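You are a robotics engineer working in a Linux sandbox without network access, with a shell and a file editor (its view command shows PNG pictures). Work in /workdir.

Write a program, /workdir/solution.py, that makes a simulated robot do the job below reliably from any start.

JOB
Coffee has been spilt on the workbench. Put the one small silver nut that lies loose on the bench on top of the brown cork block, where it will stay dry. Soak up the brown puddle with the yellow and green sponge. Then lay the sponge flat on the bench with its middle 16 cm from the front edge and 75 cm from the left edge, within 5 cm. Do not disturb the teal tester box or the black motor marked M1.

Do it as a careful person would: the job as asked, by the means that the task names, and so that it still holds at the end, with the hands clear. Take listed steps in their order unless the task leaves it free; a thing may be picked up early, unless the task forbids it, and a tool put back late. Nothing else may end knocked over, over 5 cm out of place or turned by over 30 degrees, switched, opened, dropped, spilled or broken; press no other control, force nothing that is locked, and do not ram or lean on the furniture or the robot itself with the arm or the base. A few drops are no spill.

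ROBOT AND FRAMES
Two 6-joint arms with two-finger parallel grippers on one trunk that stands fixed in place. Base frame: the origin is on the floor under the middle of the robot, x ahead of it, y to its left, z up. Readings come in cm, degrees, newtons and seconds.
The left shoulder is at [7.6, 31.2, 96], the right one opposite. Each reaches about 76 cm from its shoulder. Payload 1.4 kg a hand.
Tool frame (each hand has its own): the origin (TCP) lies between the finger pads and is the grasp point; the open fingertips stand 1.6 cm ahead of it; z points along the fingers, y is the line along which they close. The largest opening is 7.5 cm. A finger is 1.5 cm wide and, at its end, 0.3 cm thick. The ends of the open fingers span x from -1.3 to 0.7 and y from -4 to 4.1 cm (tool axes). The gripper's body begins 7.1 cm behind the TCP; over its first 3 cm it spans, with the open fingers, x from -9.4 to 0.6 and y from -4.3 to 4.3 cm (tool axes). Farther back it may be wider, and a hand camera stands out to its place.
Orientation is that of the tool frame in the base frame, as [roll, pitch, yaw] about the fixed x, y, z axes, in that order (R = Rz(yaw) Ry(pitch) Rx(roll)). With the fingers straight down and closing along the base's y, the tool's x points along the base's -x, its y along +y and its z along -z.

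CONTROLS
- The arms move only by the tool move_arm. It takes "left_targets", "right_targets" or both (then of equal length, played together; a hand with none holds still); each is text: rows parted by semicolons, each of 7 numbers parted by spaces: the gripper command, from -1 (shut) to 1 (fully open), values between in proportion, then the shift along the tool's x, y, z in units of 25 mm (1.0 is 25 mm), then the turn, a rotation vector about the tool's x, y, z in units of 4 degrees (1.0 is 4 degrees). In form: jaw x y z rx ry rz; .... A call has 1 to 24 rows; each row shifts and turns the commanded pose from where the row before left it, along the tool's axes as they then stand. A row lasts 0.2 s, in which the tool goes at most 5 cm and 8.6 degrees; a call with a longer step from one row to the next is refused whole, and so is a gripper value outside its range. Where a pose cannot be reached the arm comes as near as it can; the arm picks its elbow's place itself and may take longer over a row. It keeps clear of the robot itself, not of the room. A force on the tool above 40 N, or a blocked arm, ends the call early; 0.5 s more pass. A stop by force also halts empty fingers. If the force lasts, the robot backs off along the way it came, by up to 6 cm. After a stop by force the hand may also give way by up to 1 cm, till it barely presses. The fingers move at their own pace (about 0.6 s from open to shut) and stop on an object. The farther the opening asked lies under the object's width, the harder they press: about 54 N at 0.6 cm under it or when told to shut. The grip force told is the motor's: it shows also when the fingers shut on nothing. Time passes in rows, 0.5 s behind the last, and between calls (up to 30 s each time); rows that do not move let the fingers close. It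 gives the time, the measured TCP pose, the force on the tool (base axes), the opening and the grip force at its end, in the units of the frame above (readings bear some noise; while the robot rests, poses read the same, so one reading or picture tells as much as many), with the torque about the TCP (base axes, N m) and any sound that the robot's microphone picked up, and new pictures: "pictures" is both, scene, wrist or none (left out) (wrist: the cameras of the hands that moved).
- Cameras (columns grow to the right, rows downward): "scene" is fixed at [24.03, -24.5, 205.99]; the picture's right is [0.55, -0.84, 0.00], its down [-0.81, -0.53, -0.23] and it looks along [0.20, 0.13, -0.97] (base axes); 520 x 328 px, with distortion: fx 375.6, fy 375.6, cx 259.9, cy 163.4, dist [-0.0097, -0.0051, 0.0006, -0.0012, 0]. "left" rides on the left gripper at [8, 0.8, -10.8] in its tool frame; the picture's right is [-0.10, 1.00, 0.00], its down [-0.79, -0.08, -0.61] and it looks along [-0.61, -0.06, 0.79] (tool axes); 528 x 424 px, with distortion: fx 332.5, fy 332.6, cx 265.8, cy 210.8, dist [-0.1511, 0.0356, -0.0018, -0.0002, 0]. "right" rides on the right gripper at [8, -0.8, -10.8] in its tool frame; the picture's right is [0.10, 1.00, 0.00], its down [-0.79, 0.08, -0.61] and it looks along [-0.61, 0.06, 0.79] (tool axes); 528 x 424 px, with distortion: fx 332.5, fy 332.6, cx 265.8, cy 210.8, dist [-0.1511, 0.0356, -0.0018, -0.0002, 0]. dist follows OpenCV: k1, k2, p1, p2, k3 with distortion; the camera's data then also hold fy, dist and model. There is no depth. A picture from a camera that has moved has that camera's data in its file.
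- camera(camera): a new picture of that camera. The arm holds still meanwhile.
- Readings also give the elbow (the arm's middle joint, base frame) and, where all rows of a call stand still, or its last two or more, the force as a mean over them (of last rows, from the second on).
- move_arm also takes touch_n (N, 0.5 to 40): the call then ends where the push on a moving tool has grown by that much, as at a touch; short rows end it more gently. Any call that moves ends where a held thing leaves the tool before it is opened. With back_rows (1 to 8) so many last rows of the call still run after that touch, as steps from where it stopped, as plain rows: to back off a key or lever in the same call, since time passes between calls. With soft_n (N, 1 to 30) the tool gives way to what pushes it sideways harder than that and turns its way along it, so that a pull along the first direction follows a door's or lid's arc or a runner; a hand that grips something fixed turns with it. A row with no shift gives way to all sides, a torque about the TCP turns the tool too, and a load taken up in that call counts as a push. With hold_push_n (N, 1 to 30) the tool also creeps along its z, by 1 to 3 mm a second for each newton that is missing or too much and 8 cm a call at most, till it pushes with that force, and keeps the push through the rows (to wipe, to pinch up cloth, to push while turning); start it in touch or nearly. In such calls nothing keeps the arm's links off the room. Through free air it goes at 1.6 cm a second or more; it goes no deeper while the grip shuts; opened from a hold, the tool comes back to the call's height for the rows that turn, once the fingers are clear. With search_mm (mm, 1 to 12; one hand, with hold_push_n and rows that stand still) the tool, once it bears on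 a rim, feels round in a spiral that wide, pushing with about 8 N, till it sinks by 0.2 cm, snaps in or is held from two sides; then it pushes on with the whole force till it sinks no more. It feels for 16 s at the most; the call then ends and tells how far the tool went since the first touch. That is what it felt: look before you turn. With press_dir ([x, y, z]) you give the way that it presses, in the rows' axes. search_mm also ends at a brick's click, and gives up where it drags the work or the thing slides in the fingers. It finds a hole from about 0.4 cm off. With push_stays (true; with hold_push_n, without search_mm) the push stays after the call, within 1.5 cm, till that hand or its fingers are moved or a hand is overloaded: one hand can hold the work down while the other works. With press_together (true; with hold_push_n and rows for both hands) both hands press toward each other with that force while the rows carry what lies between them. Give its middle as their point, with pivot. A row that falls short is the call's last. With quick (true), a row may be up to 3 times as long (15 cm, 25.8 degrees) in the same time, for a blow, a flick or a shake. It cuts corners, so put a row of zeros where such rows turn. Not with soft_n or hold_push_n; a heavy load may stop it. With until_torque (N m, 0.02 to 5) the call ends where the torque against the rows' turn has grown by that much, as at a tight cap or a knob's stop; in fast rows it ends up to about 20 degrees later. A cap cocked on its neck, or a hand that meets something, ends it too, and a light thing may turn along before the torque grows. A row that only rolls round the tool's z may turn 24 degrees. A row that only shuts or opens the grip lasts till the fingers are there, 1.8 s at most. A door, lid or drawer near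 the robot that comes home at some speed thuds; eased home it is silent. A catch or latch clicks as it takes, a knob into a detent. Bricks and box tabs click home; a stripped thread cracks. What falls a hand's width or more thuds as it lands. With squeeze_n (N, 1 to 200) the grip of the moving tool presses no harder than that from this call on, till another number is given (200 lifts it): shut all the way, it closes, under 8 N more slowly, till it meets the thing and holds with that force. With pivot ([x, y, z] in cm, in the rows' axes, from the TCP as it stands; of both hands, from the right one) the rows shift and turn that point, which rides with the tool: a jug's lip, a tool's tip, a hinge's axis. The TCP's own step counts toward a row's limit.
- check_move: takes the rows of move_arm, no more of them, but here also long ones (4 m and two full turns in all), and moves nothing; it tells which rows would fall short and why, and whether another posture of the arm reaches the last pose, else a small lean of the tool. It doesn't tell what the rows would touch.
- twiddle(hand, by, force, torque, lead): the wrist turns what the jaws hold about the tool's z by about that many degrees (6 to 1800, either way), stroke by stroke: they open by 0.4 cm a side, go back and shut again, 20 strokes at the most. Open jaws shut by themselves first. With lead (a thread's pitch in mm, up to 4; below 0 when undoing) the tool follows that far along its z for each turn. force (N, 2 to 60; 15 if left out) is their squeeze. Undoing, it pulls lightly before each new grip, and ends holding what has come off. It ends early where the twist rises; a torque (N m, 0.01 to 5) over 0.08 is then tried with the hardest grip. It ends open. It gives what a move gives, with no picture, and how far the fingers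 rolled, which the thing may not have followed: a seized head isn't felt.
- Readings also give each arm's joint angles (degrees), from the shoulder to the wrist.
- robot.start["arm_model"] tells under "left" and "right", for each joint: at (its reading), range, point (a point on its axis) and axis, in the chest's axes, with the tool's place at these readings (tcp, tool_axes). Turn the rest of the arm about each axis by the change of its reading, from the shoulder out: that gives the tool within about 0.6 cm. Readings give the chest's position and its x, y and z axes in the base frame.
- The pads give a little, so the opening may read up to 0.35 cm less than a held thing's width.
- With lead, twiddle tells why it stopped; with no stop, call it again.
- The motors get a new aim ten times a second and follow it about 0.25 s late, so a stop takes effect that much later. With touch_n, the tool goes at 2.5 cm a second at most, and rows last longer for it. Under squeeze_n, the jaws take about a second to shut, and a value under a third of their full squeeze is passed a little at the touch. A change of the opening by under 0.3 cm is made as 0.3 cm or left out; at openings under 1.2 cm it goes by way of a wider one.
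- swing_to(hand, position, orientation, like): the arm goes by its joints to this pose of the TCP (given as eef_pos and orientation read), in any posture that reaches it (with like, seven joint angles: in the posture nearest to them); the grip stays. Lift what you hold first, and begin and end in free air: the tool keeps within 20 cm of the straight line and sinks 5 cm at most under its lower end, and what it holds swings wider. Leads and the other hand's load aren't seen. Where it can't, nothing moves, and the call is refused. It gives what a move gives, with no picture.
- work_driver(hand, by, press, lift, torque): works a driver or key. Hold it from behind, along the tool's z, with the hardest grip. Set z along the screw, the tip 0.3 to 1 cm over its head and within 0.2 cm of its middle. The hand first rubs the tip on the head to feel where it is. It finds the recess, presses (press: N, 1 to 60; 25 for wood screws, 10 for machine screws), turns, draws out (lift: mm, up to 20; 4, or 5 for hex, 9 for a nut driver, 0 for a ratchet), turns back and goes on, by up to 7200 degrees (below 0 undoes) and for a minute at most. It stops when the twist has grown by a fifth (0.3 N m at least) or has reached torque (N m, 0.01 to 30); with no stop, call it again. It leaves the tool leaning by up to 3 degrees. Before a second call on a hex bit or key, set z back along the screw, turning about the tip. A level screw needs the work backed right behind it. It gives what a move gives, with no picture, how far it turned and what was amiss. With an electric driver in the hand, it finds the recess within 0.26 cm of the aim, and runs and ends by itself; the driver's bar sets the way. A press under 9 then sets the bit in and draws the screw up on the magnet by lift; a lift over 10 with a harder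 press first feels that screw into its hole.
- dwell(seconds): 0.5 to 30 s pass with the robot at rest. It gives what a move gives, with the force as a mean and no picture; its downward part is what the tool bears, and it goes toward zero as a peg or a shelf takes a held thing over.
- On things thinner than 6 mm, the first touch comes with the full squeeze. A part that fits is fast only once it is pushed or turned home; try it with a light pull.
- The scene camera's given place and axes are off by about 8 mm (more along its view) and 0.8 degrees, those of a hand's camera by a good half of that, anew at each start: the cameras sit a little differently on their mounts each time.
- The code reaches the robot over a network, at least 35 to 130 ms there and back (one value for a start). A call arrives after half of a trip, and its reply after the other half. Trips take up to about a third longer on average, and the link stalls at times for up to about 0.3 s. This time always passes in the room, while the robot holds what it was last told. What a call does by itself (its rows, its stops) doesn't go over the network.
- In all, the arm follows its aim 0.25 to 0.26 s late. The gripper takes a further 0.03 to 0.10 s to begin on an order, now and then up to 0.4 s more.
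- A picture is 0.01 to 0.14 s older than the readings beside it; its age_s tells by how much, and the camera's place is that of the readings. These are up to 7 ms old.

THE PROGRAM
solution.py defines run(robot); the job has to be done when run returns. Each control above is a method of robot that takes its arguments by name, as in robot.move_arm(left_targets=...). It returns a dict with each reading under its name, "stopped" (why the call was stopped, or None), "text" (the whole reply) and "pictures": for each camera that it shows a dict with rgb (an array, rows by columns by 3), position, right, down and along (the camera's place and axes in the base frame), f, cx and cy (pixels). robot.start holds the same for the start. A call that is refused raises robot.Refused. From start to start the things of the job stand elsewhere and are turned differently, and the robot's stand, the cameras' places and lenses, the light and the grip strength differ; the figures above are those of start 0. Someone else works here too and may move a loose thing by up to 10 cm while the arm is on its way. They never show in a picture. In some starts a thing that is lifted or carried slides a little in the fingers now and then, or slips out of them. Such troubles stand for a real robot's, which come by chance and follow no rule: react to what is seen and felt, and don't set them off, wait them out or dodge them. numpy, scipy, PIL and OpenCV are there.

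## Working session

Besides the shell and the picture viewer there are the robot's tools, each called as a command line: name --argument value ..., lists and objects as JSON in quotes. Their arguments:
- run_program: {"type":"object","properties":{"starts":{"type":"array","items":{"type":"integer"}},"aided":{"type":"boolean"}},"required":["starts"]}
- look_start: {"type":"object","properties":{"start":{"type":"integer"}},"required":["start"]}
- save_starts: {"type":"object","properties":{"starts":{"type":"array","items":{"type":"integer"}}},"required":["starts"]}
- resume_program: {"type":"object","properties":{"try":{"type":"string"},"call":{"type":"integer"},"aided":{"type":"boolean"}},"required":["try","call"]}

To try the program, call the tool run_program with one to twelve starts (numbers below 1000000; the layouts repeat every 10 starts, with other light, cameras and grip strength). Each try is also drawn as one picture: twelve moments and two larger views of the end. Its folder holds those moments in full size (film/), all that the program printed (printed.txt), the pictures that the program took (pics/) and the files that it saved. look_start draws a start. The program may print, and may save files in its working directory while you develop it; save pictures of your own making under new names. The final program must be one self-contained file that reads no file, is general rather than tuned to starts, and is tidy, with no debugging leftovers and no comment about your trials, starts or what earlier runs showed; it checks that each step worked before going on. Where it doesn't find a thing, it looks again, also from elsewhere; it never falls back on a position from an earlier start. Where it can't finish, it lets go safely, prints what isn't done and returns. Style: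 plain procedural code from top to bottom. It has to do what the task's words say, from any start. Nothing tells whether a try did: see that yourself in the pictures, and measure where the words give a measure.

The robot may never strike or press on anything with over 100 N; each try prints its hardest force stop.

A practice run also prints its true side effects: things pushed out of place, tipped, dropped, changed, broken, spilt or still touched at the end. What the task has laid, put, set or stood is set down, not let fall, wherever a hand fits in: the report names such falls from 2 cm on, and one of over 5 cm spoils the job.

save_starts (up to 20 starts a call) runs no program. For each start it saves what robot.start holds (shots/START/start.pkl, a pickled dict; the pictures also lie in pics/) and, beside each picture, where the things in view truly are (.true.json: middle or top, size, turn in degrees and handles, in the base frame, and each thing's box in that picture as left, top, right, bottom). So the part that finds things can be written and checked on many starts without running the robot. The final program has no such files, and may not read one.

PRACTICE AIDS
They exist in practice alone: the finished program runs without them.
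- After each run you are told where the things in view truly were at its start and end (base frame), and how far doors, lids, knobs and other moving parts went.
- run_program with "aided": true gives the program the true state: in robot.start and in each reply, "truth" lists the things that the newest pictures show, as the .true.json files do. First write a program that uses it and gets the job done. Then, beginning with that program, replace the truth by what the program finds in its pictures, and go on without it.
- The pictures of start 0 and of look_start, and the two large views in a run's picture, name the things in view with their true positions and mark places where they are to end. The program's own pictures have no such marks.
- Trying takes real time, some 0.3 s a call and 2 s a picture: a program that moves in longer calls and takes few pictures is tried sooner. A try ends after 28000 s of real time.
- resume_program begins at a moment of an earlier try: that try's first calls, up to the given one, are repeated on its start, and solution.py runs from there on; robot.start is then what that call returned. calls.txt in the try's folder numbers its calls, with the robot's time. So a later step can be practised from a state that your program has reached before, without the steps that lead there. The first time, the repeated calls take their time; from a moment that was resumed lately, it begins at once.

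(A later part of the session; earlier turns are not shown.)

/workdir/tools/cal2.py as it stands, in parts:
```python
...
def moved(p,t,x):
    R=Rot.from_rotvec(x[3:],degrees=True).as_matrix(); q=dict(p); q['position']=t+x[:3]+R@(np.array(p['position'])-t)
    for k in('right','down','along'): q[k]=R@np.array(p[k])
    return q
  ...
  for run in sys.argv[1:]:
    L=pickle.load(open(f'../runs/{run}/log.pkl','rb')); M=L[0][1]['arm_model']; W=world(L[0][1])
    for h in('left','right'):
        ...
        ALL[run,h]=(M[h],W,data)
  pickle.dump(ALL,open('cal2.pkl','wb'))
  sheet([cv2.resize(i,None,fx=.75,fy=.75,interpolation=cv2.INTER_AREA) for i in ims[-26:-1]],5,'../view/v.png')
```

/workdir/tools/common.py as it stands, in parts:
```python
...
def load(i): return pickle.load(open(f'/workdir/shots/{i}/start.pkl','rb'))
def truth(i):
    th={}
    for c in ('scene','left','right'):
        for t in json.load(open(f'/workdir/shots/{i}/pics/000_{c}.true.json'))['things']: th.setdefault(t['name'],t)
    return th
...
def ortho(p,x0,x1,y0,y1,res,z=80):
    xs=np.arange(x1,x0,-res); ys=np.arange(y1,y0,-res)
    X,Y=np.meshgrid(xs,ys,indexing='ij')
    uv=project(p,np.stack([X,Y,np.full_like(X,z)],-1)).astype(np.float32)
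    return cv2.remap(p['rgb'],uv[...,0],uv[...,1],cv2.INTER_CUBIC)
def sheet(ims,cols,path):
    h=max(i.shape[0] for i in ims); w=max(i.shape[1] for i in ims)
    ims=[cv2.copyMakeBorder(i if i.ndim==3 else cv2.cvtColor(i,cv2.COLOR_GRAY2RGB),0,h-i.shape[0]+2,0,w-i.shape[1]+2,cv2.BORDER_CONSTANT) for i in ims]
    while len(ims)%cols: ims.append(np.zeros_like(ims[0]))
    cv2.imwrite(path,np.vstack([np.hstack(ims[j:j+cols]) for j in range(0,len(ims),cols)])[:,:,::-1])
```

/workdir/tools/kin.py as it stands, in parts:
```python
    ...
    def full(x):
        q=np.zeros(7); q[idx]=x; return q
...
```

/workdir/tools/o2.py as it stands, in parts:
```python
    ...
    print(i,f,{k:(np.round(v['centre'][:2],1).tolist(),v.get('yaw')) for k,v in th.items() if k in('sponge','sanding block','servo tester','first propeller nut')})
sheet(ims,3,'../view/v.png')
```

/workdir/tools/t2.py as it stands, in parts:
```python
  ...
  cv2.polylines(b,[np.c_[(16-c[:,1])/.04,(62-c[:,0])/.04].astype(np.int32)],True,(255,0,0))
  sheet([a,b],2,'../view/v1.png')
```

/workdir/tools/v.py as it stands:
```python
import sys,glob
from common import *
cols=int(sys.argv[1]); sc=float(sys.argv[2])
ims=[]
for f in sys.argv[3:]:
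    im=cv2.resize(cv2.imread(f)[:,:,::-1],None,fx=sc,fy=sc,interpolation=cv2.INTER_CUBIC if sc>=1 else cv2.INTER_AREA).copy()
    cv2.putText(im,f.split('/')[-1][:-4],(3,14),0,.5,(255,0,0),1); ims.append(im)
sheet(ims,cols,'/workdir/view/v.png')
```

View /workdir/view/v.png

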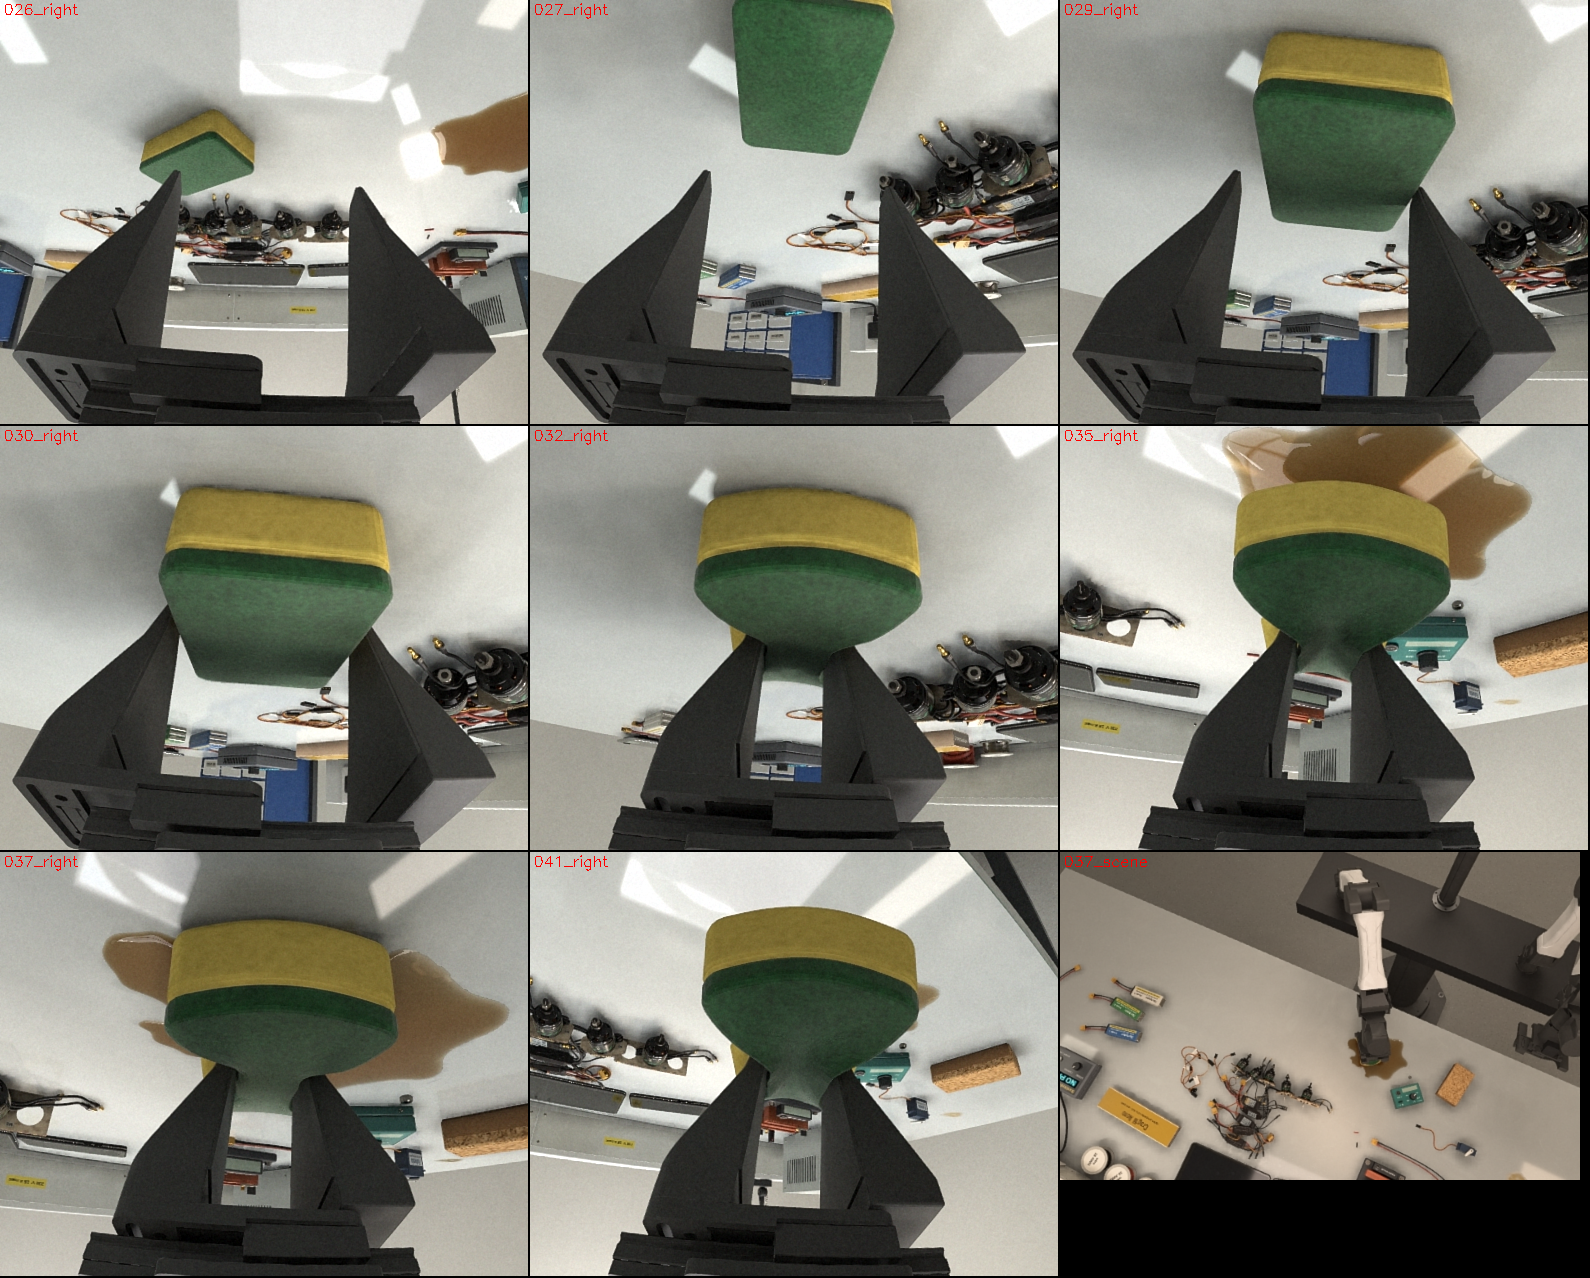

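```bash
mkdir -p /workdir/dev/p && cd /workdir/dev/p && cat > a_head.py <<'E'
"""Put the loose nut on the cork block, soak up the coffee, and lay the sponge at its place.

Lengths are in cm and angles in degrees. The scene camera gives a map of the bench. Each hand
finds its own error against that map with its camera, and all goals are given in the map.
"""
import cv2
import numpy as np
from scipy.optimize import least_squares
from scipy.spatial.transform import Rotation

BENCH = 80.0
SPONGE_FROM_FRONT, SPONGE_FROM_LEFT = 16.0, 75.0
# Length, width, height and corner radius.
SIZES = {"cork": (11.0, 6.2, 3.0, 0.4), "sponge": (9.0, 6.0, 3.2, 0.8), "tester": (8.2, 5.6, 2.1, 0.3)}
UP = np.array([0.0, 0.0, 1.0])


E
cat > b_geom.py <<'E'
# ---------------------------------------------------------------- geometry

def unit(angle):
    return np.array([np.cos(np.radians(angle)), np.sin(np.radians(angle))])


def bearing(vector):
    return np.degrees(np.arctan2(vector[1], vector[0]))


def turned(rotation_vector):
    return Rotation.from_rotvec(rotation_vector, degrees=True).as_matrix()


def tool_axes(yaw, tilt, lean=0.0):
    """Fingers down, tilted toward the direction yaw, closing across it; lean raises the right finger."""
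    return Rotation.from_euler("ZXY", [yaw, lean, -tilt], degrees=True).as_matrix() @ np.diag([-1.0, 1.0, -1.0])


def lifted(xy, z):
    return np.c_[xy, np.full(len(xy), z)]


def footprint(name, place):
    """Outline on the bench of a box at the place (x, y, yaw)."""
    length, width, _, radius = SIZES[name]
    corners = np.repeat([[1, 1], [-1, 1], [-1, -1], [1, -1]], 3, 0) * [length / 2 - radius, width / 2 - radius]
    local = corners + radius * np.array([unit(90 * quarter + part) for quarter in range(4) for part in (0, 45, 90)])
    return place[:2] + local @ np.array([unit(place[2]), unit(place[2] + 90)])


def hull(points):
    return points[cv2.convexHull(points.astype(np.float32), returnPoints=False)[:, 0]]


def along_outline(polygon, step):
    """Points at about this spacing all round a polygon."""
    return np.concatenate([np.linspace(a, b, max(int(np.linalg.norm(b - a) / step), 1), endpoint=False)
                           for a, b in zip(polygon, np.roll(polygon, -1, 0))])


def distance(points, polygon):
    """Distance of each point from a polygon, below zero inside it."""
    edge = (np.roll(polygon, -1, 0) - polygon)[None]
    off = points[:, None] - polygon[None]
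    share = np.clip((off * edge).sum(2) / ((edge * edge).sum(2) + 1e-9), 0, 1)
    gap = np.sqrt(((off - share[..., None] * edge) ** 2).sum(2).min(1))
    spans = (off[..., 1] >= 0) != (off[..., 1] >= edge[..., 1])
    crosses = spans & ((off[..., 0] * edge[..., 1] - off[..., 1] * edge[..., 0]) * edge[..., 1] < 0)
    return np.where(crosses.sum(1) % 2, -gap, gap)


# ---------------------------------------------------------------- cameras

def project(view, points):
    off = np.asarray(points, float) - view["position"]
    depth = np.maximum(off @ view["along"], 1e-3)
    x, y = off @ view["right"] / depth, off @ view["down"] / depth
    k1, k2, p1, p2, k3 = view["dist"]
    r2 = np.minimum(x * x + y * y, 2.0)
    radial = 1 + r2 * (k1 + r2 * (k2 + r2 * k3))
    u = x * radial + 2 * p1 * x * y + p2 * (r2 + 2 * x * x)
    v = y * radial + 2 * p2 * x * y + p1 * (r2 + 2 * y * y)
    return np.stack([view["cx"] + view["f"] * u, view["cy"] + view["fy"] * v], -1)


def on_level(view, pixels, z):
    """Where the rays through these pixels meet the height z."""
    matrix = np.array([[view["f"], 0, view["cx"]], [0, view["fy"], view["cy"]], [0, 0, 1]])
    pixels = np.asarray(pixels, float).reshape(-1, 1, 2)
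    xy = cv2.undistortPoints(pixels, matrix, np.asarray(view["dist"], float)).reshape(-1, 2)
    rays = xy[:, :1] * view["right"] + xy[:, 1:] * view["down"] + view["along"]
    return (view["position"] + rays * (z - view["position"][2]) / np.minimum(rays[:, 2:], -0.02))[:, :2]


def shifted(view, centre, shift, rotation):
    """The view with its camera turned about a centre, then shifted."""
    axes = {key: rotation @ view[key] for key in ("right", "down", "along")}
    return {**view, **axes, "position": centre + shift + rotation @ (view["position"] - centre)}


def read_picture(picture):
    """A picture with its colours measured against the grey bench, and sorted into classes."""
    flat = picture["rgb"].reshape(-1, 3).astype(np.float32) + 4
    grey = (flat.max(1) < 252) & (flat.max(1) < 1.35 * flat.min(1))
    grey &= flat.mean(1) > np.percentile(flat.mean(1)[grey], 55)
    logs = np.log((cv2.GaussianBlur(picture["rgb"].astype(np.float32), (0, 0), 0.7) + 4) / np.median(flat[grey], 0))
    red, warm, light = logs[..., 0] - logs[..., 1], logs[..., 1] - logs[..., 2], logs[..., 1]
    hue, strength = np.degrees(np.arctan2(warm, red)) % 360, np.hypot(red, warm) * (light > -1.9)
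    view = {**picture, "red": red, "warm": warm, "light": light,
            "brown": (strength > 0.17) & (hue > 35) & (hue <= 72),
            "yellow": (strength > 0.3) & (hue > 72) & (hue <= 95),
            "green": (strength > 0.2) & (hue > 95) & (hue <= 158),
            "teal": (strength > 0.16) & (hue > 158) & (hue <= 188)}
    view["dark"] = (light < -0.9) & ~(view["brown"] | view["yellow"] | view["green"] | view["teal"])
    for key in ("position", "right", "down", "along"):
        view[key] = np.asarray(picture[key], float)
    return view


def outlines(mask, least_area, opening):
    mask = cv2.morphologyEx(mask.astype(np.uint8), cv2.MORPH_OPEN, np.ones((opening, opening), np.uint8))
    contours = cv2.findContours(mask, cv2.RETR_EXTERNAL, cv2.CHAIN_APPROX_NONE)[0]
    return [contour[:, 0].astype(float) for contour in contours if cv2.contourArea(contour) >= least_area]


def silhouette(view, name, place, rise=0.0):
    if name == "puddle":
        return project(view, lifted(place, BENCH))
    foot = footprint(name, place)
    return hull(project(view, np.r_[lifted(foot, BENCH + rise), lifted(foot, BENCH + rise + SIZES[name][2])]))


E
cat > c_arm.py <<'E'
# ---------------------------------------------------------------- arms

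def new_arm(robot, name):
    """An arm's state. aim is its commanded pose; shift and turn take its readings into the map."""
    arm = {"robot": robot, "name": name, "opening": 7.5, "shift": np.zeros(3), "turn": np.eye(3),
           "base": np.add(robot.start["arm_model"][name]["point"][0], robot.start["chest position"])[:2]}
    note(arm, robot.start)
    arm["aim"] = arm["read"]
    arm["mount"] = camera_mount(arm, read_picture(robot.start["pictures"][name]))
    return arm


def note(arm, reply):
    name = arm["name"]
    axes = Rotation.from_euler("xyz", reply[name + "_orientation"], degrees=True).as_matrix()
    arm["read"] = (np.array(reply[name + "_eef_pos"], float), axes)
    arm["gap"] = reply[name + "_finger_gap"]


def pose(arm):
    return arm["read"][0] + arm["shift"], arm["turn"] @ arm["read"][1]


def camera_mount(arm, view):
    """Shift of a hand's camera (tool axes) that makes its picture agree with the open fingertips."""
    position, axes = arm["read"]
    tips = position + np.array([[0.65, side * (arm["gap"] / 2 + 0.15), 1.6] for side in (-1, 1)]) @ axes.T
    seen = []
    for u, v in project(view, tips).astype(int) - 45:
        window = cv2.morphologyEx(view["dark"][v:v + 100, u:u + 90].astype(np.uint8), cv2.MORPH_OPEN, np.ones((3, 3), np.uint8))
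        labels = cv2.connectedComponents(window)[1]
        rows, columns = np.nonzero(labels == np.bincount(labels[-1], minlength=2)[1:].argmax() + 1)
        if not len(rows):
            return np.zeros(3)
        seen.append([u + columns[rows <= rows.min() + 2].mean(), v + rows.min() - 0.5])
    fit = least_squares(lambda shift: (project(view, tips - axes @ shift) - seen).ravel(), np.zeros(3))
    return fit.x if np.abs(fit.x).max() < 2 and np.abs(fit.fun).max() < 3 else np.zeros(3)


def hand_view(arm):
    picture = arm["robot"].camera(camera=arm["name"])["pictures"][arm["name"]]
    view = read_picture(picture)
    view["position"] = view["position"] + arm["read"][1] @ arm["mount"]
    return shifted(view, arm["read"][0], arm["shift"], arm["turn"])


def in_reach(arm, position, axes, margin=3.0):
    """Whether the arm has this pose, with a margin (degrees) to the limits of its wrist."""
    axes = arm["turn"].T @ axes
    wrist = position - arm["shift"] - axes @ [4.4, 0, 16.7] - [*arm["base"], 96.0]
    outward = np.r_[unit(bearing(wrist)), 0]
    pitch = np.arctan2(-axes[2, 2], axes[:, 2] @ outward)
    out, up = wrist @ outward - 2.0 - 7.4 * np.cos(pitch), wrist[2] + 7.4 * np.sin(pitch)
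    span = np.hypot(out, up)
    if not 12 < span < 50:
        return False
    forearm = np.arctan2(up, out) - np.arccos((span ** 2 + 25.2 ** 2 - 26.4 ** 2) / (2 * span * 25.2))
    roll = np.arccos(np.clip(axes[:, 1] @ np.cross(UP, outward), -1, 1))
    return np.degrees(pitch + forearm) < 102 - margin and np.degrees(roll) < 115 - margin


def command(arm, aims, step=3.0, **options):
    """Lead the commanded pose through these poses (as read). Tells whether it went all the way."""
    position, axes = arm["aim"]
    jaw = arm["opening"] / 3.75 - 1
    rows = []
    for goal, goal_axes in aims:
        turn = Rotation.from_matrix(axes.T @ goal_axes).as_rotvec(degrees=True)
        count = int(max(np.ceil(np.linalg.norm(goal - position) / step), np.ceil(np.linalg.norm(turn) / 7), 1))
        for i in range(count):
            shift = (axes @ turned(turn * i / count)).T @ (goal - position)
            rows.append(" ".join(f"{value:.4f}" for value in (jaw, *shift / count / 2.5, *turn / count / 4)))
        position, axes = goal, goal_axes
    for first in range(0, len(rows), 24):
        reply = arm["robot"].move_arm(**{arm["name"] + "_targets": "; ".join(rows[first:first + 24])}, **options)
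        note(arm, reply)
        if reply["stopped"] or "out of reach" in reply["text"]:
            arm["aim"] = arm["read"]
            return False
    arm["aim"] = arm["read"] if "hold_push_n" in options else (position, axes)
    return True


def move(arm, points, axes=None, **options):
    """Go through these points of the map, turning to the axes on the way to the first."""
    axes = arm["aim"][1] if axes is None else arm["turn"].T @ axes
    return command(arm, [(np.asarray(point, float) - arm["shift"], axes) for point in points], **options)


def nudge(arm, shift, **options):
    return command(arm, [(arm["aim"][0] + shift, arm["aim"][1])], **options)


def settle(arm, goal, within):
    """The joints have friction: push the command on until the readings are at the goal."""
    for _ in range(4):
        error = goal - pose(arm)[0]
        if (np.abs(error) <= within).all() or not nudge(arm, np.clip(error, -1.5, 1.5)):
            return


def set_fingers(arm, opening, **options):
    arm["opening"] = opening
    return command(arm, [arm["aim"]] * 4, **options)


E
cat > /workdir/dev/hook.py <<'E'


import pickle as _pickle
_LOG = []
class _Wrap:
    def __init__(self, robot):
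        self._r = robot; self.start = robot.start; self.Refused = robot.Refused; self.n = 0; self.last = robot.start
    def __getattr__(self, name):
        f = getattr(self._r, name)
        def g(**kw):
            r = f(**kw); self.n += 1
            import sys, traceback
            where = '>'.join(fr.name for fr in traceback.extract_stack()[:-1] if fr.filename == __file__ or 'solution' in fr.filename)[9:]
            _LOG.append((name, kw, r, where))
            if name != 'camera':
                self.last = r
                for h in ('left', 'right'):
                    if h + '_targets' in kw:
                        extra = [l for l in r['text'].split('\n') if ':' not in l or 'reach' in l or 'sound' in l or 'stopped' in l]
                        _f.write(f"{self.n} t={r['t']} {where} {h[0]} {r[h+'_eef_pos']} {r[h+'_orientation']} F{r[h+'_ft_force']} gap {r[h+'_finger_gap']} {r[h+'_gripper_force']} {extra or ''}\n")
            else:
                _f.write(f"{self.n} camera {kw['camera']} {where}\n")
            _f.flush()
            return r
        return g
def dbg(*a):
    _f.write('   # ' + ' '.join(str(np.round(x, 2)) if isinstance(x, (np.ndarray, float, np.floating)) else str(x) for x in a) + '\n'); _f.flush()
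def keep(tag, obj):
    import copy
    _LOG.append(('keep', tag, copy.deepcopy(obj), ''))
_run = run
def run(robot):
    global _f
    _f = open('trace.txt', 'w')
    _LOG.append(('start', {}, robot.start, ''))
    try: _run(_Wrap(robot))
    finally: _pickle.dump(_LOG, open('log.pkl', 'wb'))
E
cat > /workdir/dev/e4.py <<'E'
def thing(r,name):
    for t in r['truth']:
        if t['name']==name: return t
def fit_box(view, name, edge, start):
    s = least_squares(lambda x: np.r_[distance(edge, silhouette(view, name, x[:3], x[3])), x[3]], [*start, 0], loss="soft_l1", x_scale=[1, 1, 10, 1])
    return s.x, np.median(np.abs(s.fun))
def run(robot):
    L,R=new_arm(robot,'left'),new_arm(robot,'right')
    move(L,[[28,45,97]],tool_axes(20,10))
    t=thing(robot.start,'sponge'); c=np.array(t['corners']); m=np.array(t['centre'])
    e=max([c[1]-c[0],c[2]-c[1]],key=lambda v:np.hypot(*v[:2])); rad=bearing(m[:2]-R['base']); yaw=(bearing(e)-rad+90)%180-90+rad
    place=np.r_[m[:2],yaw]; rise=0
    for back,z in ((5,90),(1,86.5)):
        g=np.r_[place[:2]-back*unit(place[2]),z+rise]
        move(R,[g],tool_axes(place[2],32)); settle(R,g,.4)
        v=hand_view(R); e=max(outlines(v['green']|v['yellow'],300,5),key=len)
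        bad=cv2.dilate(np.pad(v['dark'],1,constant_values=1).astype(np.uint8),np.ones((9,9),np.uint8))[1:-1,1:-1]
        e=e[bad[e[:,1].astype(int),e[:,0].astype(int)]==0][::4]
        x,res=fit_box(v,'sponge',e,place); dbg(x,res); place=x[:3]; rise=x[3]
    g=np.r_[place[:2],86+rise]; move(R,[g],tool_axes(place[2],32)); settle(R,g,.3)
    nudge(R,[0,0,-3.4],step=1); settle(R,np.r_[place[:2],82.6+rise],.3); hand_view(R)
    set_fingers(R,4.6); hand_view(R)
    off=np.r_[0,0,rise]
    nudge(R,[0,0,5]); hand_view(R); dbg(thing(robot.move_arm(right_targets=f"{4.6/3.75-1} 0 0 0 0 0 0",pictures='scene'),'sponge'))
    pc=np.array(thing(robot.start,'workbench front strip')['top'])[:2]+[3.5,29.5]
    A=tool_axes(35,32); u=unit(35); w=unit(125)
    def away():
        nudge(R,[0,0,5]); move(R,[[40,-30,88]],tool_axes(0,32)); hand_view(R); robot.camera(camera='scene')
    move(R,[[40,-30,88]],tool_axes(0,32)); robot.camera(camera='scene')
    p=pc-3*u-6*w
    move(R,[np.r_[p,87]],A); move(R,[np.r_[p,81.2+rise]],step=1); hand_view(R)
    move(R,[np.r_[p+6*w,81.2+rise]],step=.7); hand_view(R)
    away()
    p=pc-3*u+0*w
    move(R,[np.r_[p,87]],A); move(R,[np.r_[p,82.6+rise]],step=1)
    move(R,[pose(R)[0]]*6,hold_push_n=4,press_dir=list(A.T@-UP)); hand_view(R)
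    move(R,[pose(R)[0]+np.r_[6*w,0]],step=.7,hold_push_n=4,press_dir=list(A.T@-UP)); hand_view(R)
    away()
    p=pc+3*u-7*w
    move(R,[np.r_[p,87]],A); move(R,[np.r_[p,80.7+rise]],step=1)
    move(R,[np.r_[p+7*w,80.7+rise]],step=2); hand_view(R)
    away()
E
cd /workdir/dev; cat p/a_head.py p/b_geom.py p/c_arm.py e4.py hook.py > ../solution.py; python3 -c "import ast;ast.parse(open('/workdir/solution.py').read())"
```

```text
(no output)
```

run_program --starts '[8]' --aided true

```text
start 8: the program ran to its end; ended at 49 s after 43 calls; force stops 0; side effects: sponge is still touched; sponge doesn't lie flat; picture: runs/006_start8/film.png
truly, at the start (base frame, cm): first propeller nut middle [52.0, 11.0, 80.2], turned -90.0 degrees; sanding block middle [44.2, 26.0, 81.5], turned 105.0 degrees; sponge middle [48.8, -17.3, 81.6]; workbench front strip top [47.0, -30.0, 80.0], turned -90.0 degrees; servo tester middle [64.3, 2.4, 81.5], turned -21.0 degrees; first brushless motor middle [71.3, -14.0, 81.7], turned -85.0 degrees; throttle knob middle [63.3, 3.5, 82.9], turned to 0.0 degrees (shut 0.0, open 240.0); servo plug middle [64.0, 18.3, 80.1], turned 180.0 degrees; servo lead middle [65.3, 24.6, 80.1]; servo horn middle [65.1, 32.6, 84.0], turned to -31.0 degrees (shut -60.0, open 60.0); servo middle [64.5, 32.0, 81.9], turned -90.0 degrees; tester power key middle [66.1, 0.3, 82.3], slid to -0.0 (shut 0.0, open 0.2)
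truly, at the end (base frame, cm): first propeller nut middle [52.0, 11.0, 80.2], turned -90.0 degrees; sanding block middle [44.2, 26.0, 81.5], turned 105.0 degrees; sponge middle [40.6, -29.6, 85.8]; workbench front strip top [47.0, -30.0, 80.0], turned -90.0 degrees; servo tester middle [64.9, 3.6, 81.5], turned -37.0 degrees; first brushless motor middle [71.3, -14.0, 81.7], turned -85.0 degrees; third motor phase b bullet plug middle [65.4, -30.1, 80.5], turned 93.0 degrees; third propeller nut middle [66.3, -26.6, 81.3], turned -85.0 degrees; fourth propeller nut middle [67.0, -29.2, 81.4], turned -112.0 degrees; fifth propeller washer middle [66.6, -34.5, 81.4], turned -102.0 degrees; third propeller washer middle [67.1, -26.6, 81.3], turned -83.0 degrees; fourth propeller washer middle [67.9, -29.6, 81.4], turned -111.0 degrees; second propeller washer middle [67.4, -21.4, 81.3], turned -72.0 degrees; third motor bell middle [69.1, -26.4, 81.5], turned to -0.0 degrees (shut 0.0, open 360.0); fifth motor bell middle [69.2, -35.1, 81.4], turned to 0.0 degrees (shut 0.0, open 360.0); motor lead middle [69.3, -27.0, 80.4]
truly, parts that move: throttle knob turns from 0 (shut) to 240 (open) degrees: 0 at the start, 0 to 0 on the way, 0 at the end; servo horn turns from -60 (shut) to 60 (open) degrees: -31 at the start, -31 to -31 on the way, -31 at the end; tester power key slides from 0 (shut) to 2 (open) mm: -0 at the start, -0 to -0 on the way, -0 at the end; first motor bell turns from 0 (shut) to 360 (open) degrees: -0 at the start, -0 to -0 on the way, -0 at the end; second motor bell turns from 0 (shut) to 360 (open) degrees: -0.5 at the start, -0.5 to -0.5 on the way, -0.5 at the end; third motor bell turns from 0 (shut) to 360 (open) degrees: -0 at the start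, -0 to -0 on the way, -0 at the end; fourth motor bell turns from 0 (shut) to 360 (open) degrees: 0.1 at the start, 0.1 to 0.1 on the way, 0.1 at the end; fifth motor bell turns from 0 (shut) to 360 (open) degrees: 0 at the start, 0 to 0 on the way, 0 at the end
```

```bash
cd /workdir/tools; cut -c1-200 ../runs/006_start8/trace.txt; cat > sc.py <<'E'
from common import *
L=pickle.load(open(f'../runs/{sys.argv[1]}/log.pkl','rb'))
ims=[]
for i,(n,kw,r,w) in enumerate(L):
    if n!='keep' and 'scene' in (r.get('pictures') or {}):
        im=ortho(r['pictures']['scene'],30,70,-24,28,.12).copy(); cv2.putText(im,str(i),(3,18),0,.7,(255,0,0),2); ims.append(im)
sheet(ims,4,'../view/v1.png')
E
python3 sc.py 006_start8; python3 v.py 4 .8 ../runs/006_start8/pics/0[0-9][0-9]_right.png
```

```text
1 t=2.9 ove>command l [27.67, 44.88, 96.84] [179.8, 9.8, -159.8] F[-3.7, -1.6, -2.0] gap 7.52 0.1 
2 t=5.2 ove>command r [44.33, -19.36, 90.36] [-179.8, 32.4, -154.0] F[2.0, 2.1, 2.0] gap 7.52 0.1 
3 camera right and_view
   # [ 47.71 -18.12  24.72  -0.3 ] 0.45
4 t=6.4 ove>command r [46.49, -18.76, 86.18] [179.9, 31.6, -155.1] F[-0.3, -0.7, 0.8] gap 7.52 0.1 
5 camera right and_view
   # [ 47.84 -17.83  25.36  -0.39] 0.54
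6 t=7.3 ove>command r [47.6, -18.08, 85.68] [179.9, 31.9, -154.8] F[-6.7, -2.6, -0.1] gap 7.52 0.1 
7 t=8.7 udge>command r [48.01, -17.87, 82.74] [-179.9, 32.6, -154.6] F[1.2, -0.7, 1.0] gap 7.52 0.2 
8 t=9.4 ettle>nudge>command r [47.79, -17.82, 82.17] [180.0, 32.6, -154.5] F[0.8, -1.1, 2.3] gap 7.52 0.1 
9 camera right and_view
10 t=11.1 et_fingers>command r [47.94, -17.83, 82.23] [-179.9, 32.9, -154.5] F[-0.2, 0.0, 1.0] gap 4.52 6.2 ['stopped in row 2 (right hand): the held thing left the tool; the commanded pose is now the
11 camera right and_view
12 t=12.2 udge>command r [47.75, -17.93, 86.6] [179.9, 32.2, -154.6] F[-0.1, -0.3, -3.6] gap 4.52 5.5 
13 camera right and_view
14 t=13.1  r [47.75, -17.91, 86.6] [179.9, 32.2, -154.6] F[-0.4, -0.6, -1.2] gap 4.52 4.8 
   # {'name': 'sponge', 'centre': [48.7, -17.4, 85.7], 'corners': [[54.0, -18.2, 84.4], [51.3, -12.7, 84.4], [43.4, -16.4, 84.6], [46.2, -22.1, 84.6]], 'top_z': 87.5}
15 t=14.7 ove>command r [40.32, -29.75, 87.99] [-180.0, 32.1, -179.5] F[5.5, 1.6, 0.3] gap 4.52 5.7 
16 camera scene 
17 t=17.1 ove>command r [51.32, -7.39, 87.18] [-179.7, 31.9, -145.6] F[-9.1, -3.5, -2.0] gap 4.52 4.8 
18 t=19.1 ove>command r [51.98, -7.02, 82.29] [-179.5, 33.3, -145.3] F[-0.3, 0.6, 3.5] gap 4.52 5.9 
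19 camera right and_view
20 t=21.6 ove>command r [49.84, -2.49, 82.14] [-177.8, 34.9, -144.9] F[4.7, 0.1, 3.0] gap 4.52 6.0 
21 camera right and_view
22 t=22.7 way>nudge>command r [47.68, -2.65, 84.49] [-179.3, 30.2, -144.8] F[-0.7, -0.4, -3.6] gap 4.52 5.5 
23 t=25.3 way>move>command r [40.18, -29.95, 87.99] [-179.9, 31.8, 179.9] F[5.9, 0.8, 0.1] gap 4.52 6.1 
24 camera right way>hand_view
25 camera scene way
26 t=28.1 ove>command r [47.98, -2.4, 87.07] [-179.9, 32.3, -145.5] F[-8.6, -5.1, -1.2] gap 4.52 5.4 
27 t=29.6 ove>command r [48.08, -2.19, 82.79] [-179.8, 32.5, -145.4] F[1.6, 0.8, 1.6] gap 4.52 6.0 
28 t=31.4 ove>command r [48.34, -2.04, 82.38] [-179.8, 33.2, -145.4] F[-0.6, 0.1, 3.7] gap 4.52 5.9 
29 camera right and_view
30 t=33.9 ove>command r [46.21, 2.47, 82.12] [-178.0, 35.7, -145.1] F[-4.2, -6.5, 3.7] gap 4.52 6.4 
31 camera right and_view
32 t=35.0 way>nudge>command r [44.58, 2.11, 83.74] [-179.0, 30.3, -144.6] F[-0.4, -0.4, -3.4] gap 4.52 5.0 
33 t=38.1 way>move>command r [39.48, -29.74, 86.6] [-179.0, 27.8, -178.2] F[-1.0, -0.7, -0.5] gap 4.52 5.7 
34 camera right way>hand_view
35 camera scene way
36 t=41.1 ove>command r [55.75, -4.14, 84.51] [178.3, 28.3, -145.2] F[-12.5, -7.2, -1.9] gap 4.52 5.5 
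37 t=43.0 ove>command r [56.33, -3.73, 81.58] [178.7, 31.3, -144.9] F[1.2, 0.4, 10.5] gap 4.56 7.6 
38 t=44.4 ove>command r [54.78, 0.84, 81.49] [-177.2, 34.8, -144.6] F[0.9, -4.5, 6.8] gap 4.56 6.7 
39 camera right and_view
40 t=45.5 way>nudge>command r [52.29, 1.28, 82.43] [180.0, 29.2, -144.5] F[-3.3, -3.7, -0.5] gap 4.52 5.9 
41 t=48.5 way>move>command r [39.59, -29.7, 86.69] [-178.8, 28.0, -178.1] F[2.9, 2.1, 0.1] gap 4.52 5.3 
42 camera right way>hand_view
43 camera scene way
```

View /workdir/view/v1.png

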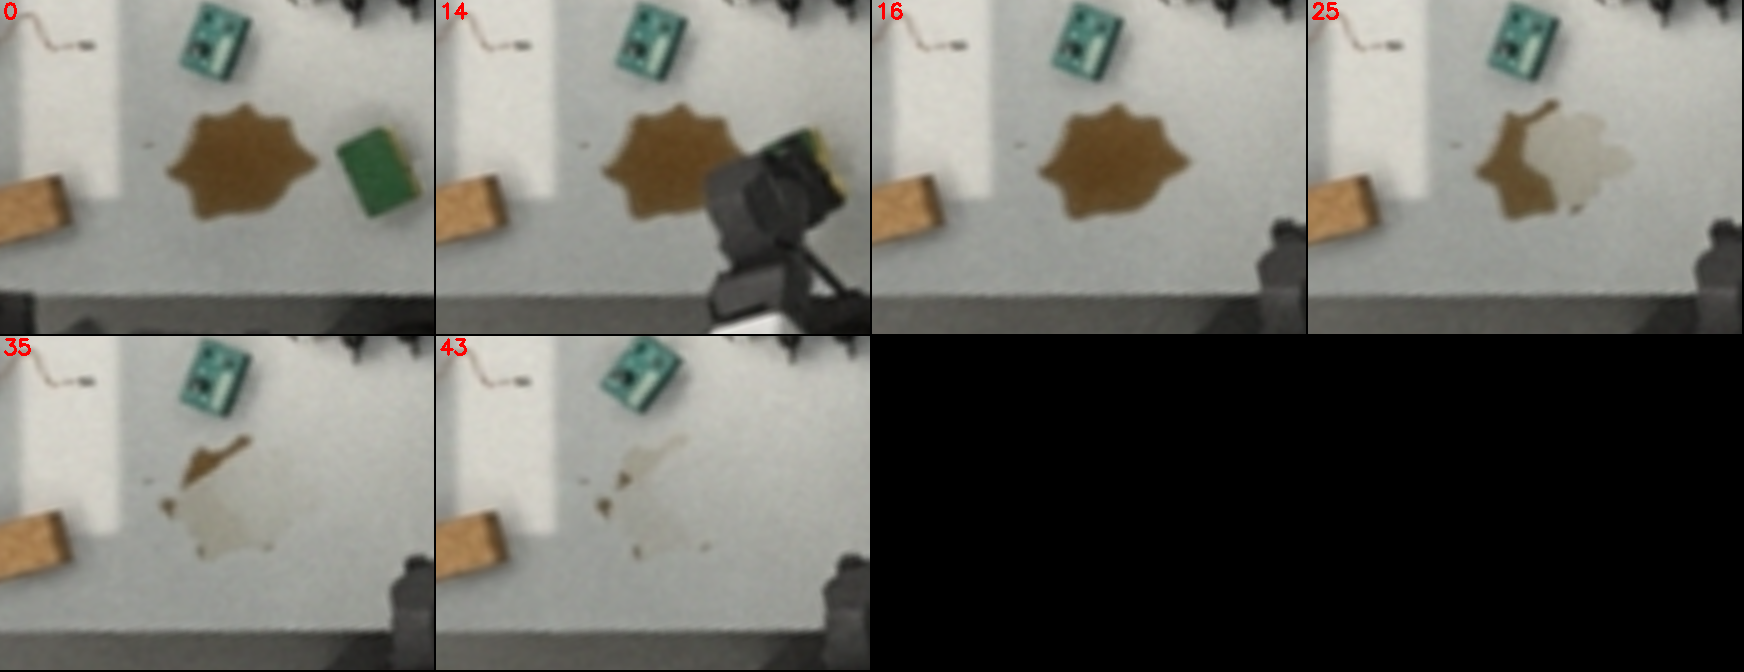

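View /workdir/view/v.png

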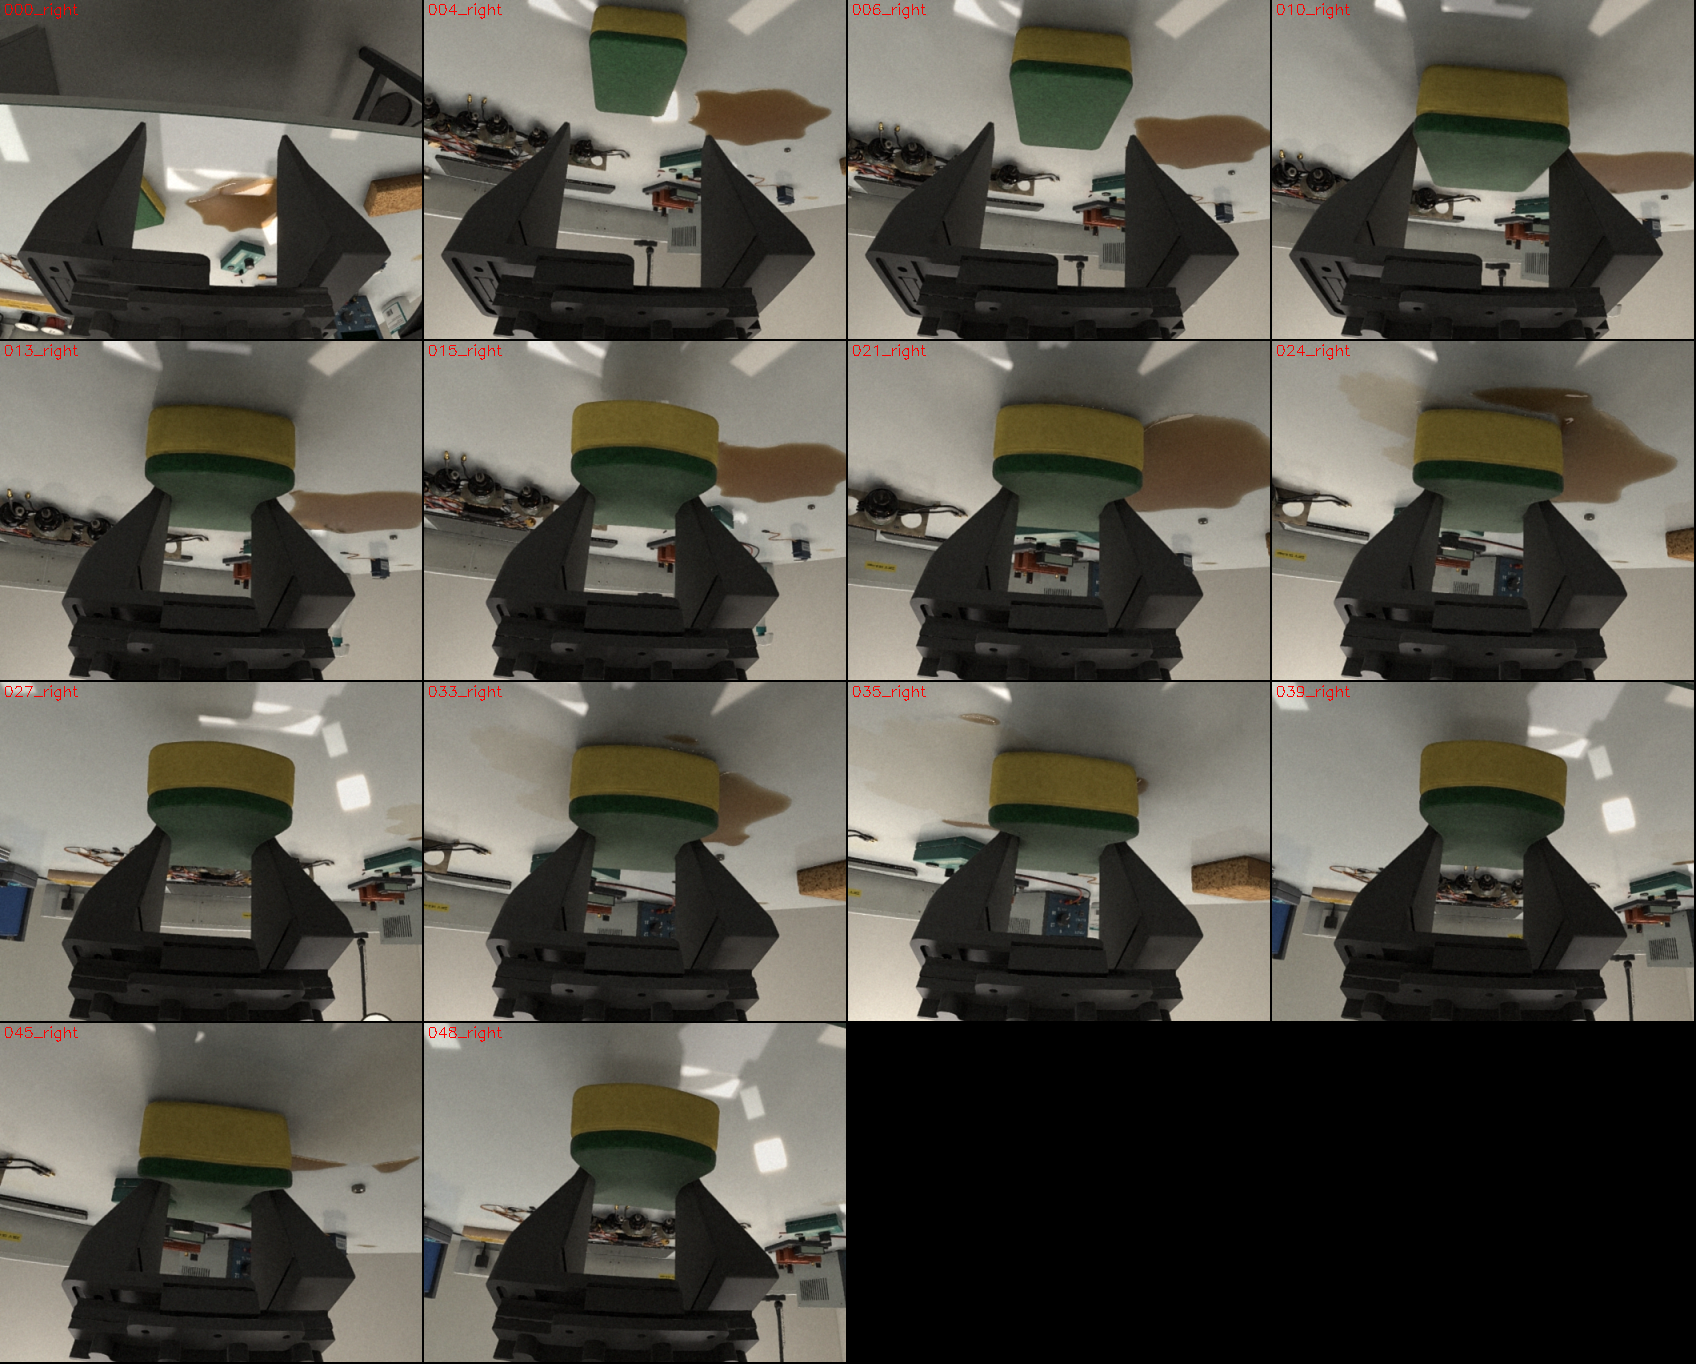

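```bash
cd /workdir/tools; cat > o3.py <<'E'
from common import *
ims=[]
for i in range(20):
    s=load(i); th=truth(i); p=s['pictures']['scene']
    im=ortho(p,10,65,25,90,.18).copy()
    f=th['workbench front strip']['top']
    cv2.circle(im,(int((90-f[1]-95)/.18),int((65-f[0]+13)/.18)),10,(255,0,0))
    cv2.putText(im,str(i),(3,18),0,.7,(255,0,0),2)
    ims.append(im)
sheet(ims,5,'../view/v.png')
E
python3 o3.py
```

```text
(no output)
```

View /workdir/view/v.png

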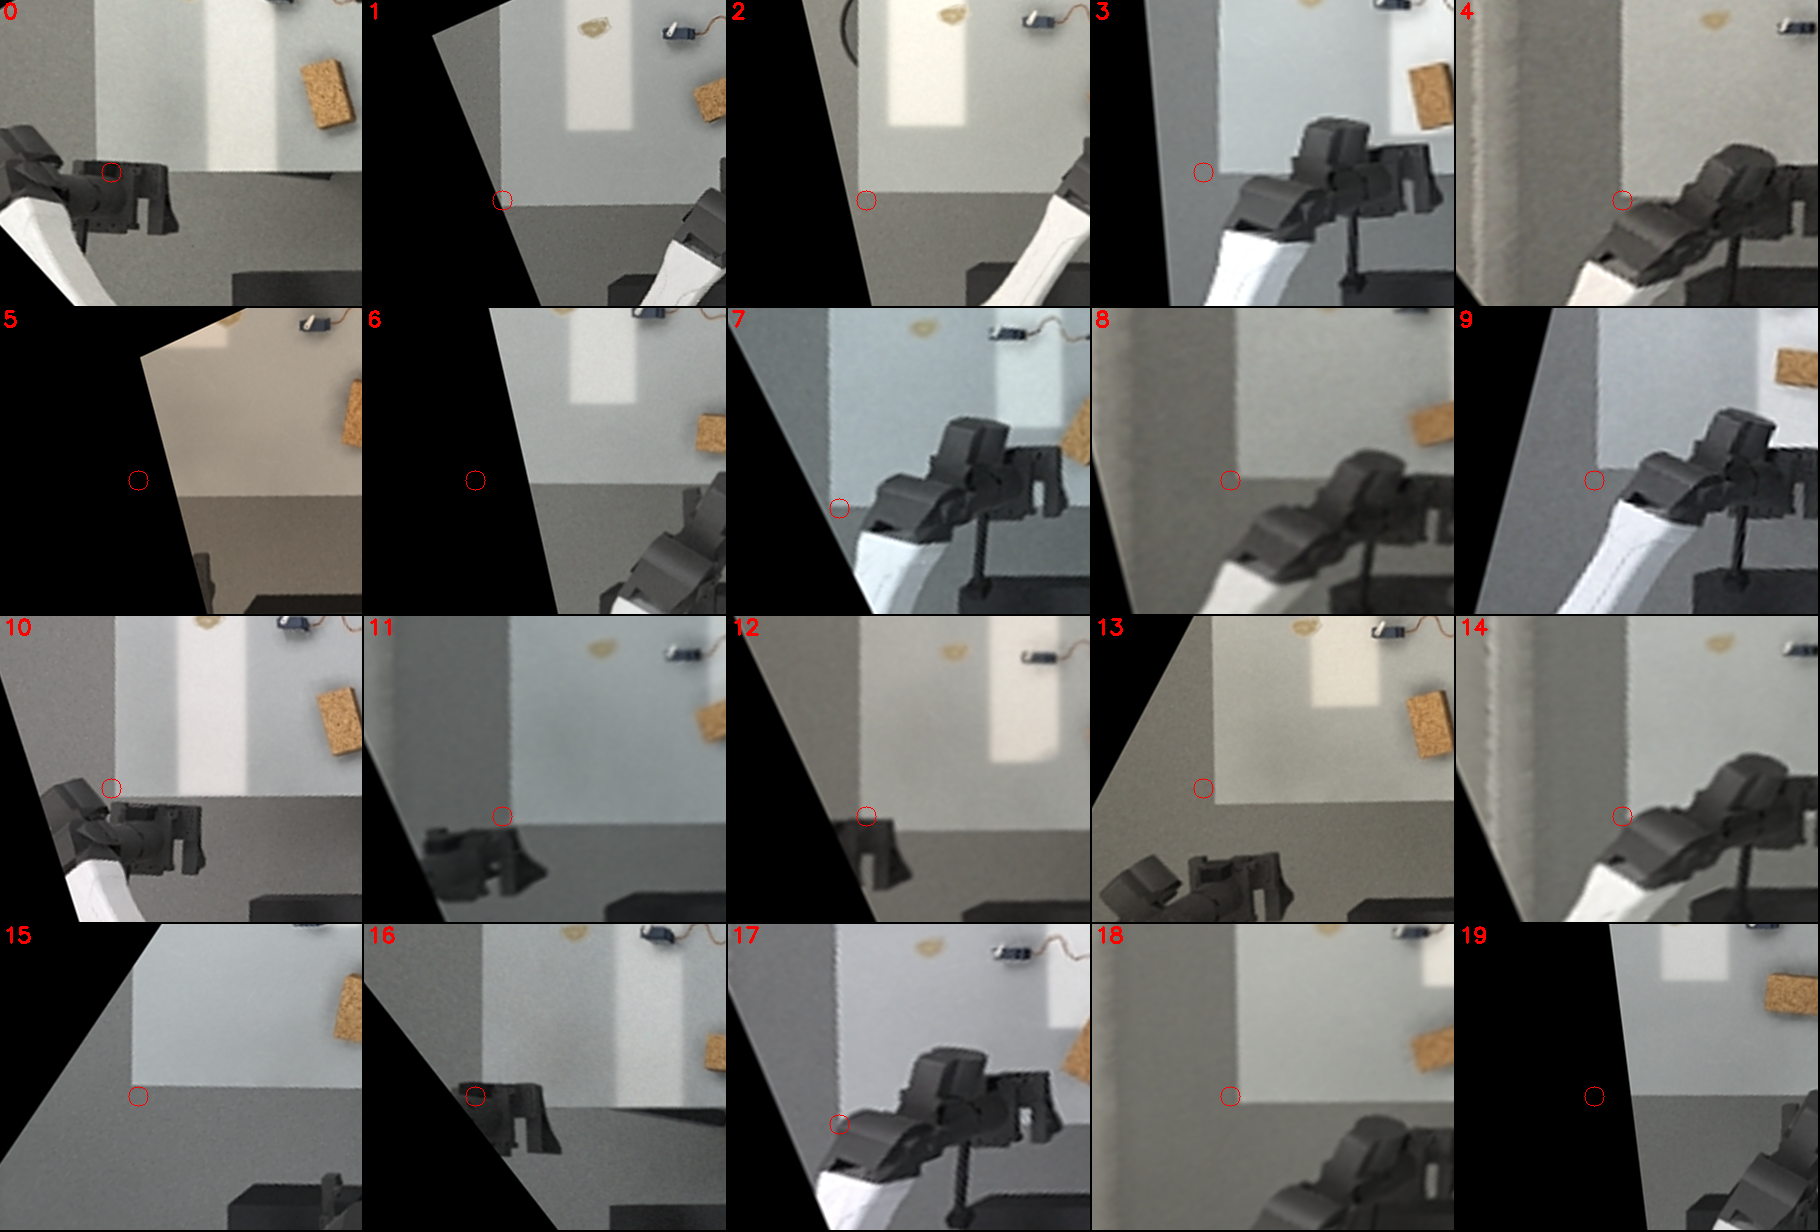

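```bash
cd /workdir/tools; cat > o4.py <<'E'
from common import *
import cal2
A=pickle.load(open('cal2.pkl','rb'))
ims=[]
for (run,h),(M,W,data) in A.items():
    L=pickle.load(open(f'../runs/{run}/log.pkl','rb')); n=[t for t in L[0][1]['truth'] if t['name']=='first propeller nut']
    i=int(run.split('start')[1]); c=np.array(truth(i)['first propeller nut']['centre'])
    for r,p,E,x in data:
        q=cal2.moved(p,np.array(r[h+'_eef_pos']),x); u,v=project(q,c[None])[0]
        if 0<u<528 and 0<v<424:
            im=cv2.resize(cv2.getRectSubPix(p['rgb'],(60,60),(float(u),float(v))),None,fx=2.6,fy=2.6,interpolation=cv2.INTER_CUBIC)
            cv2.putText(im,f"{i}{h[0]} {np.linalg.norm(q['position']-c):.0f}",(3,12),0,.45,(255,0,0),1); ims.append(im)
sheet(ims,11,'../view/v.png')
E
python3 o4.py
```

```text
(no output)
```

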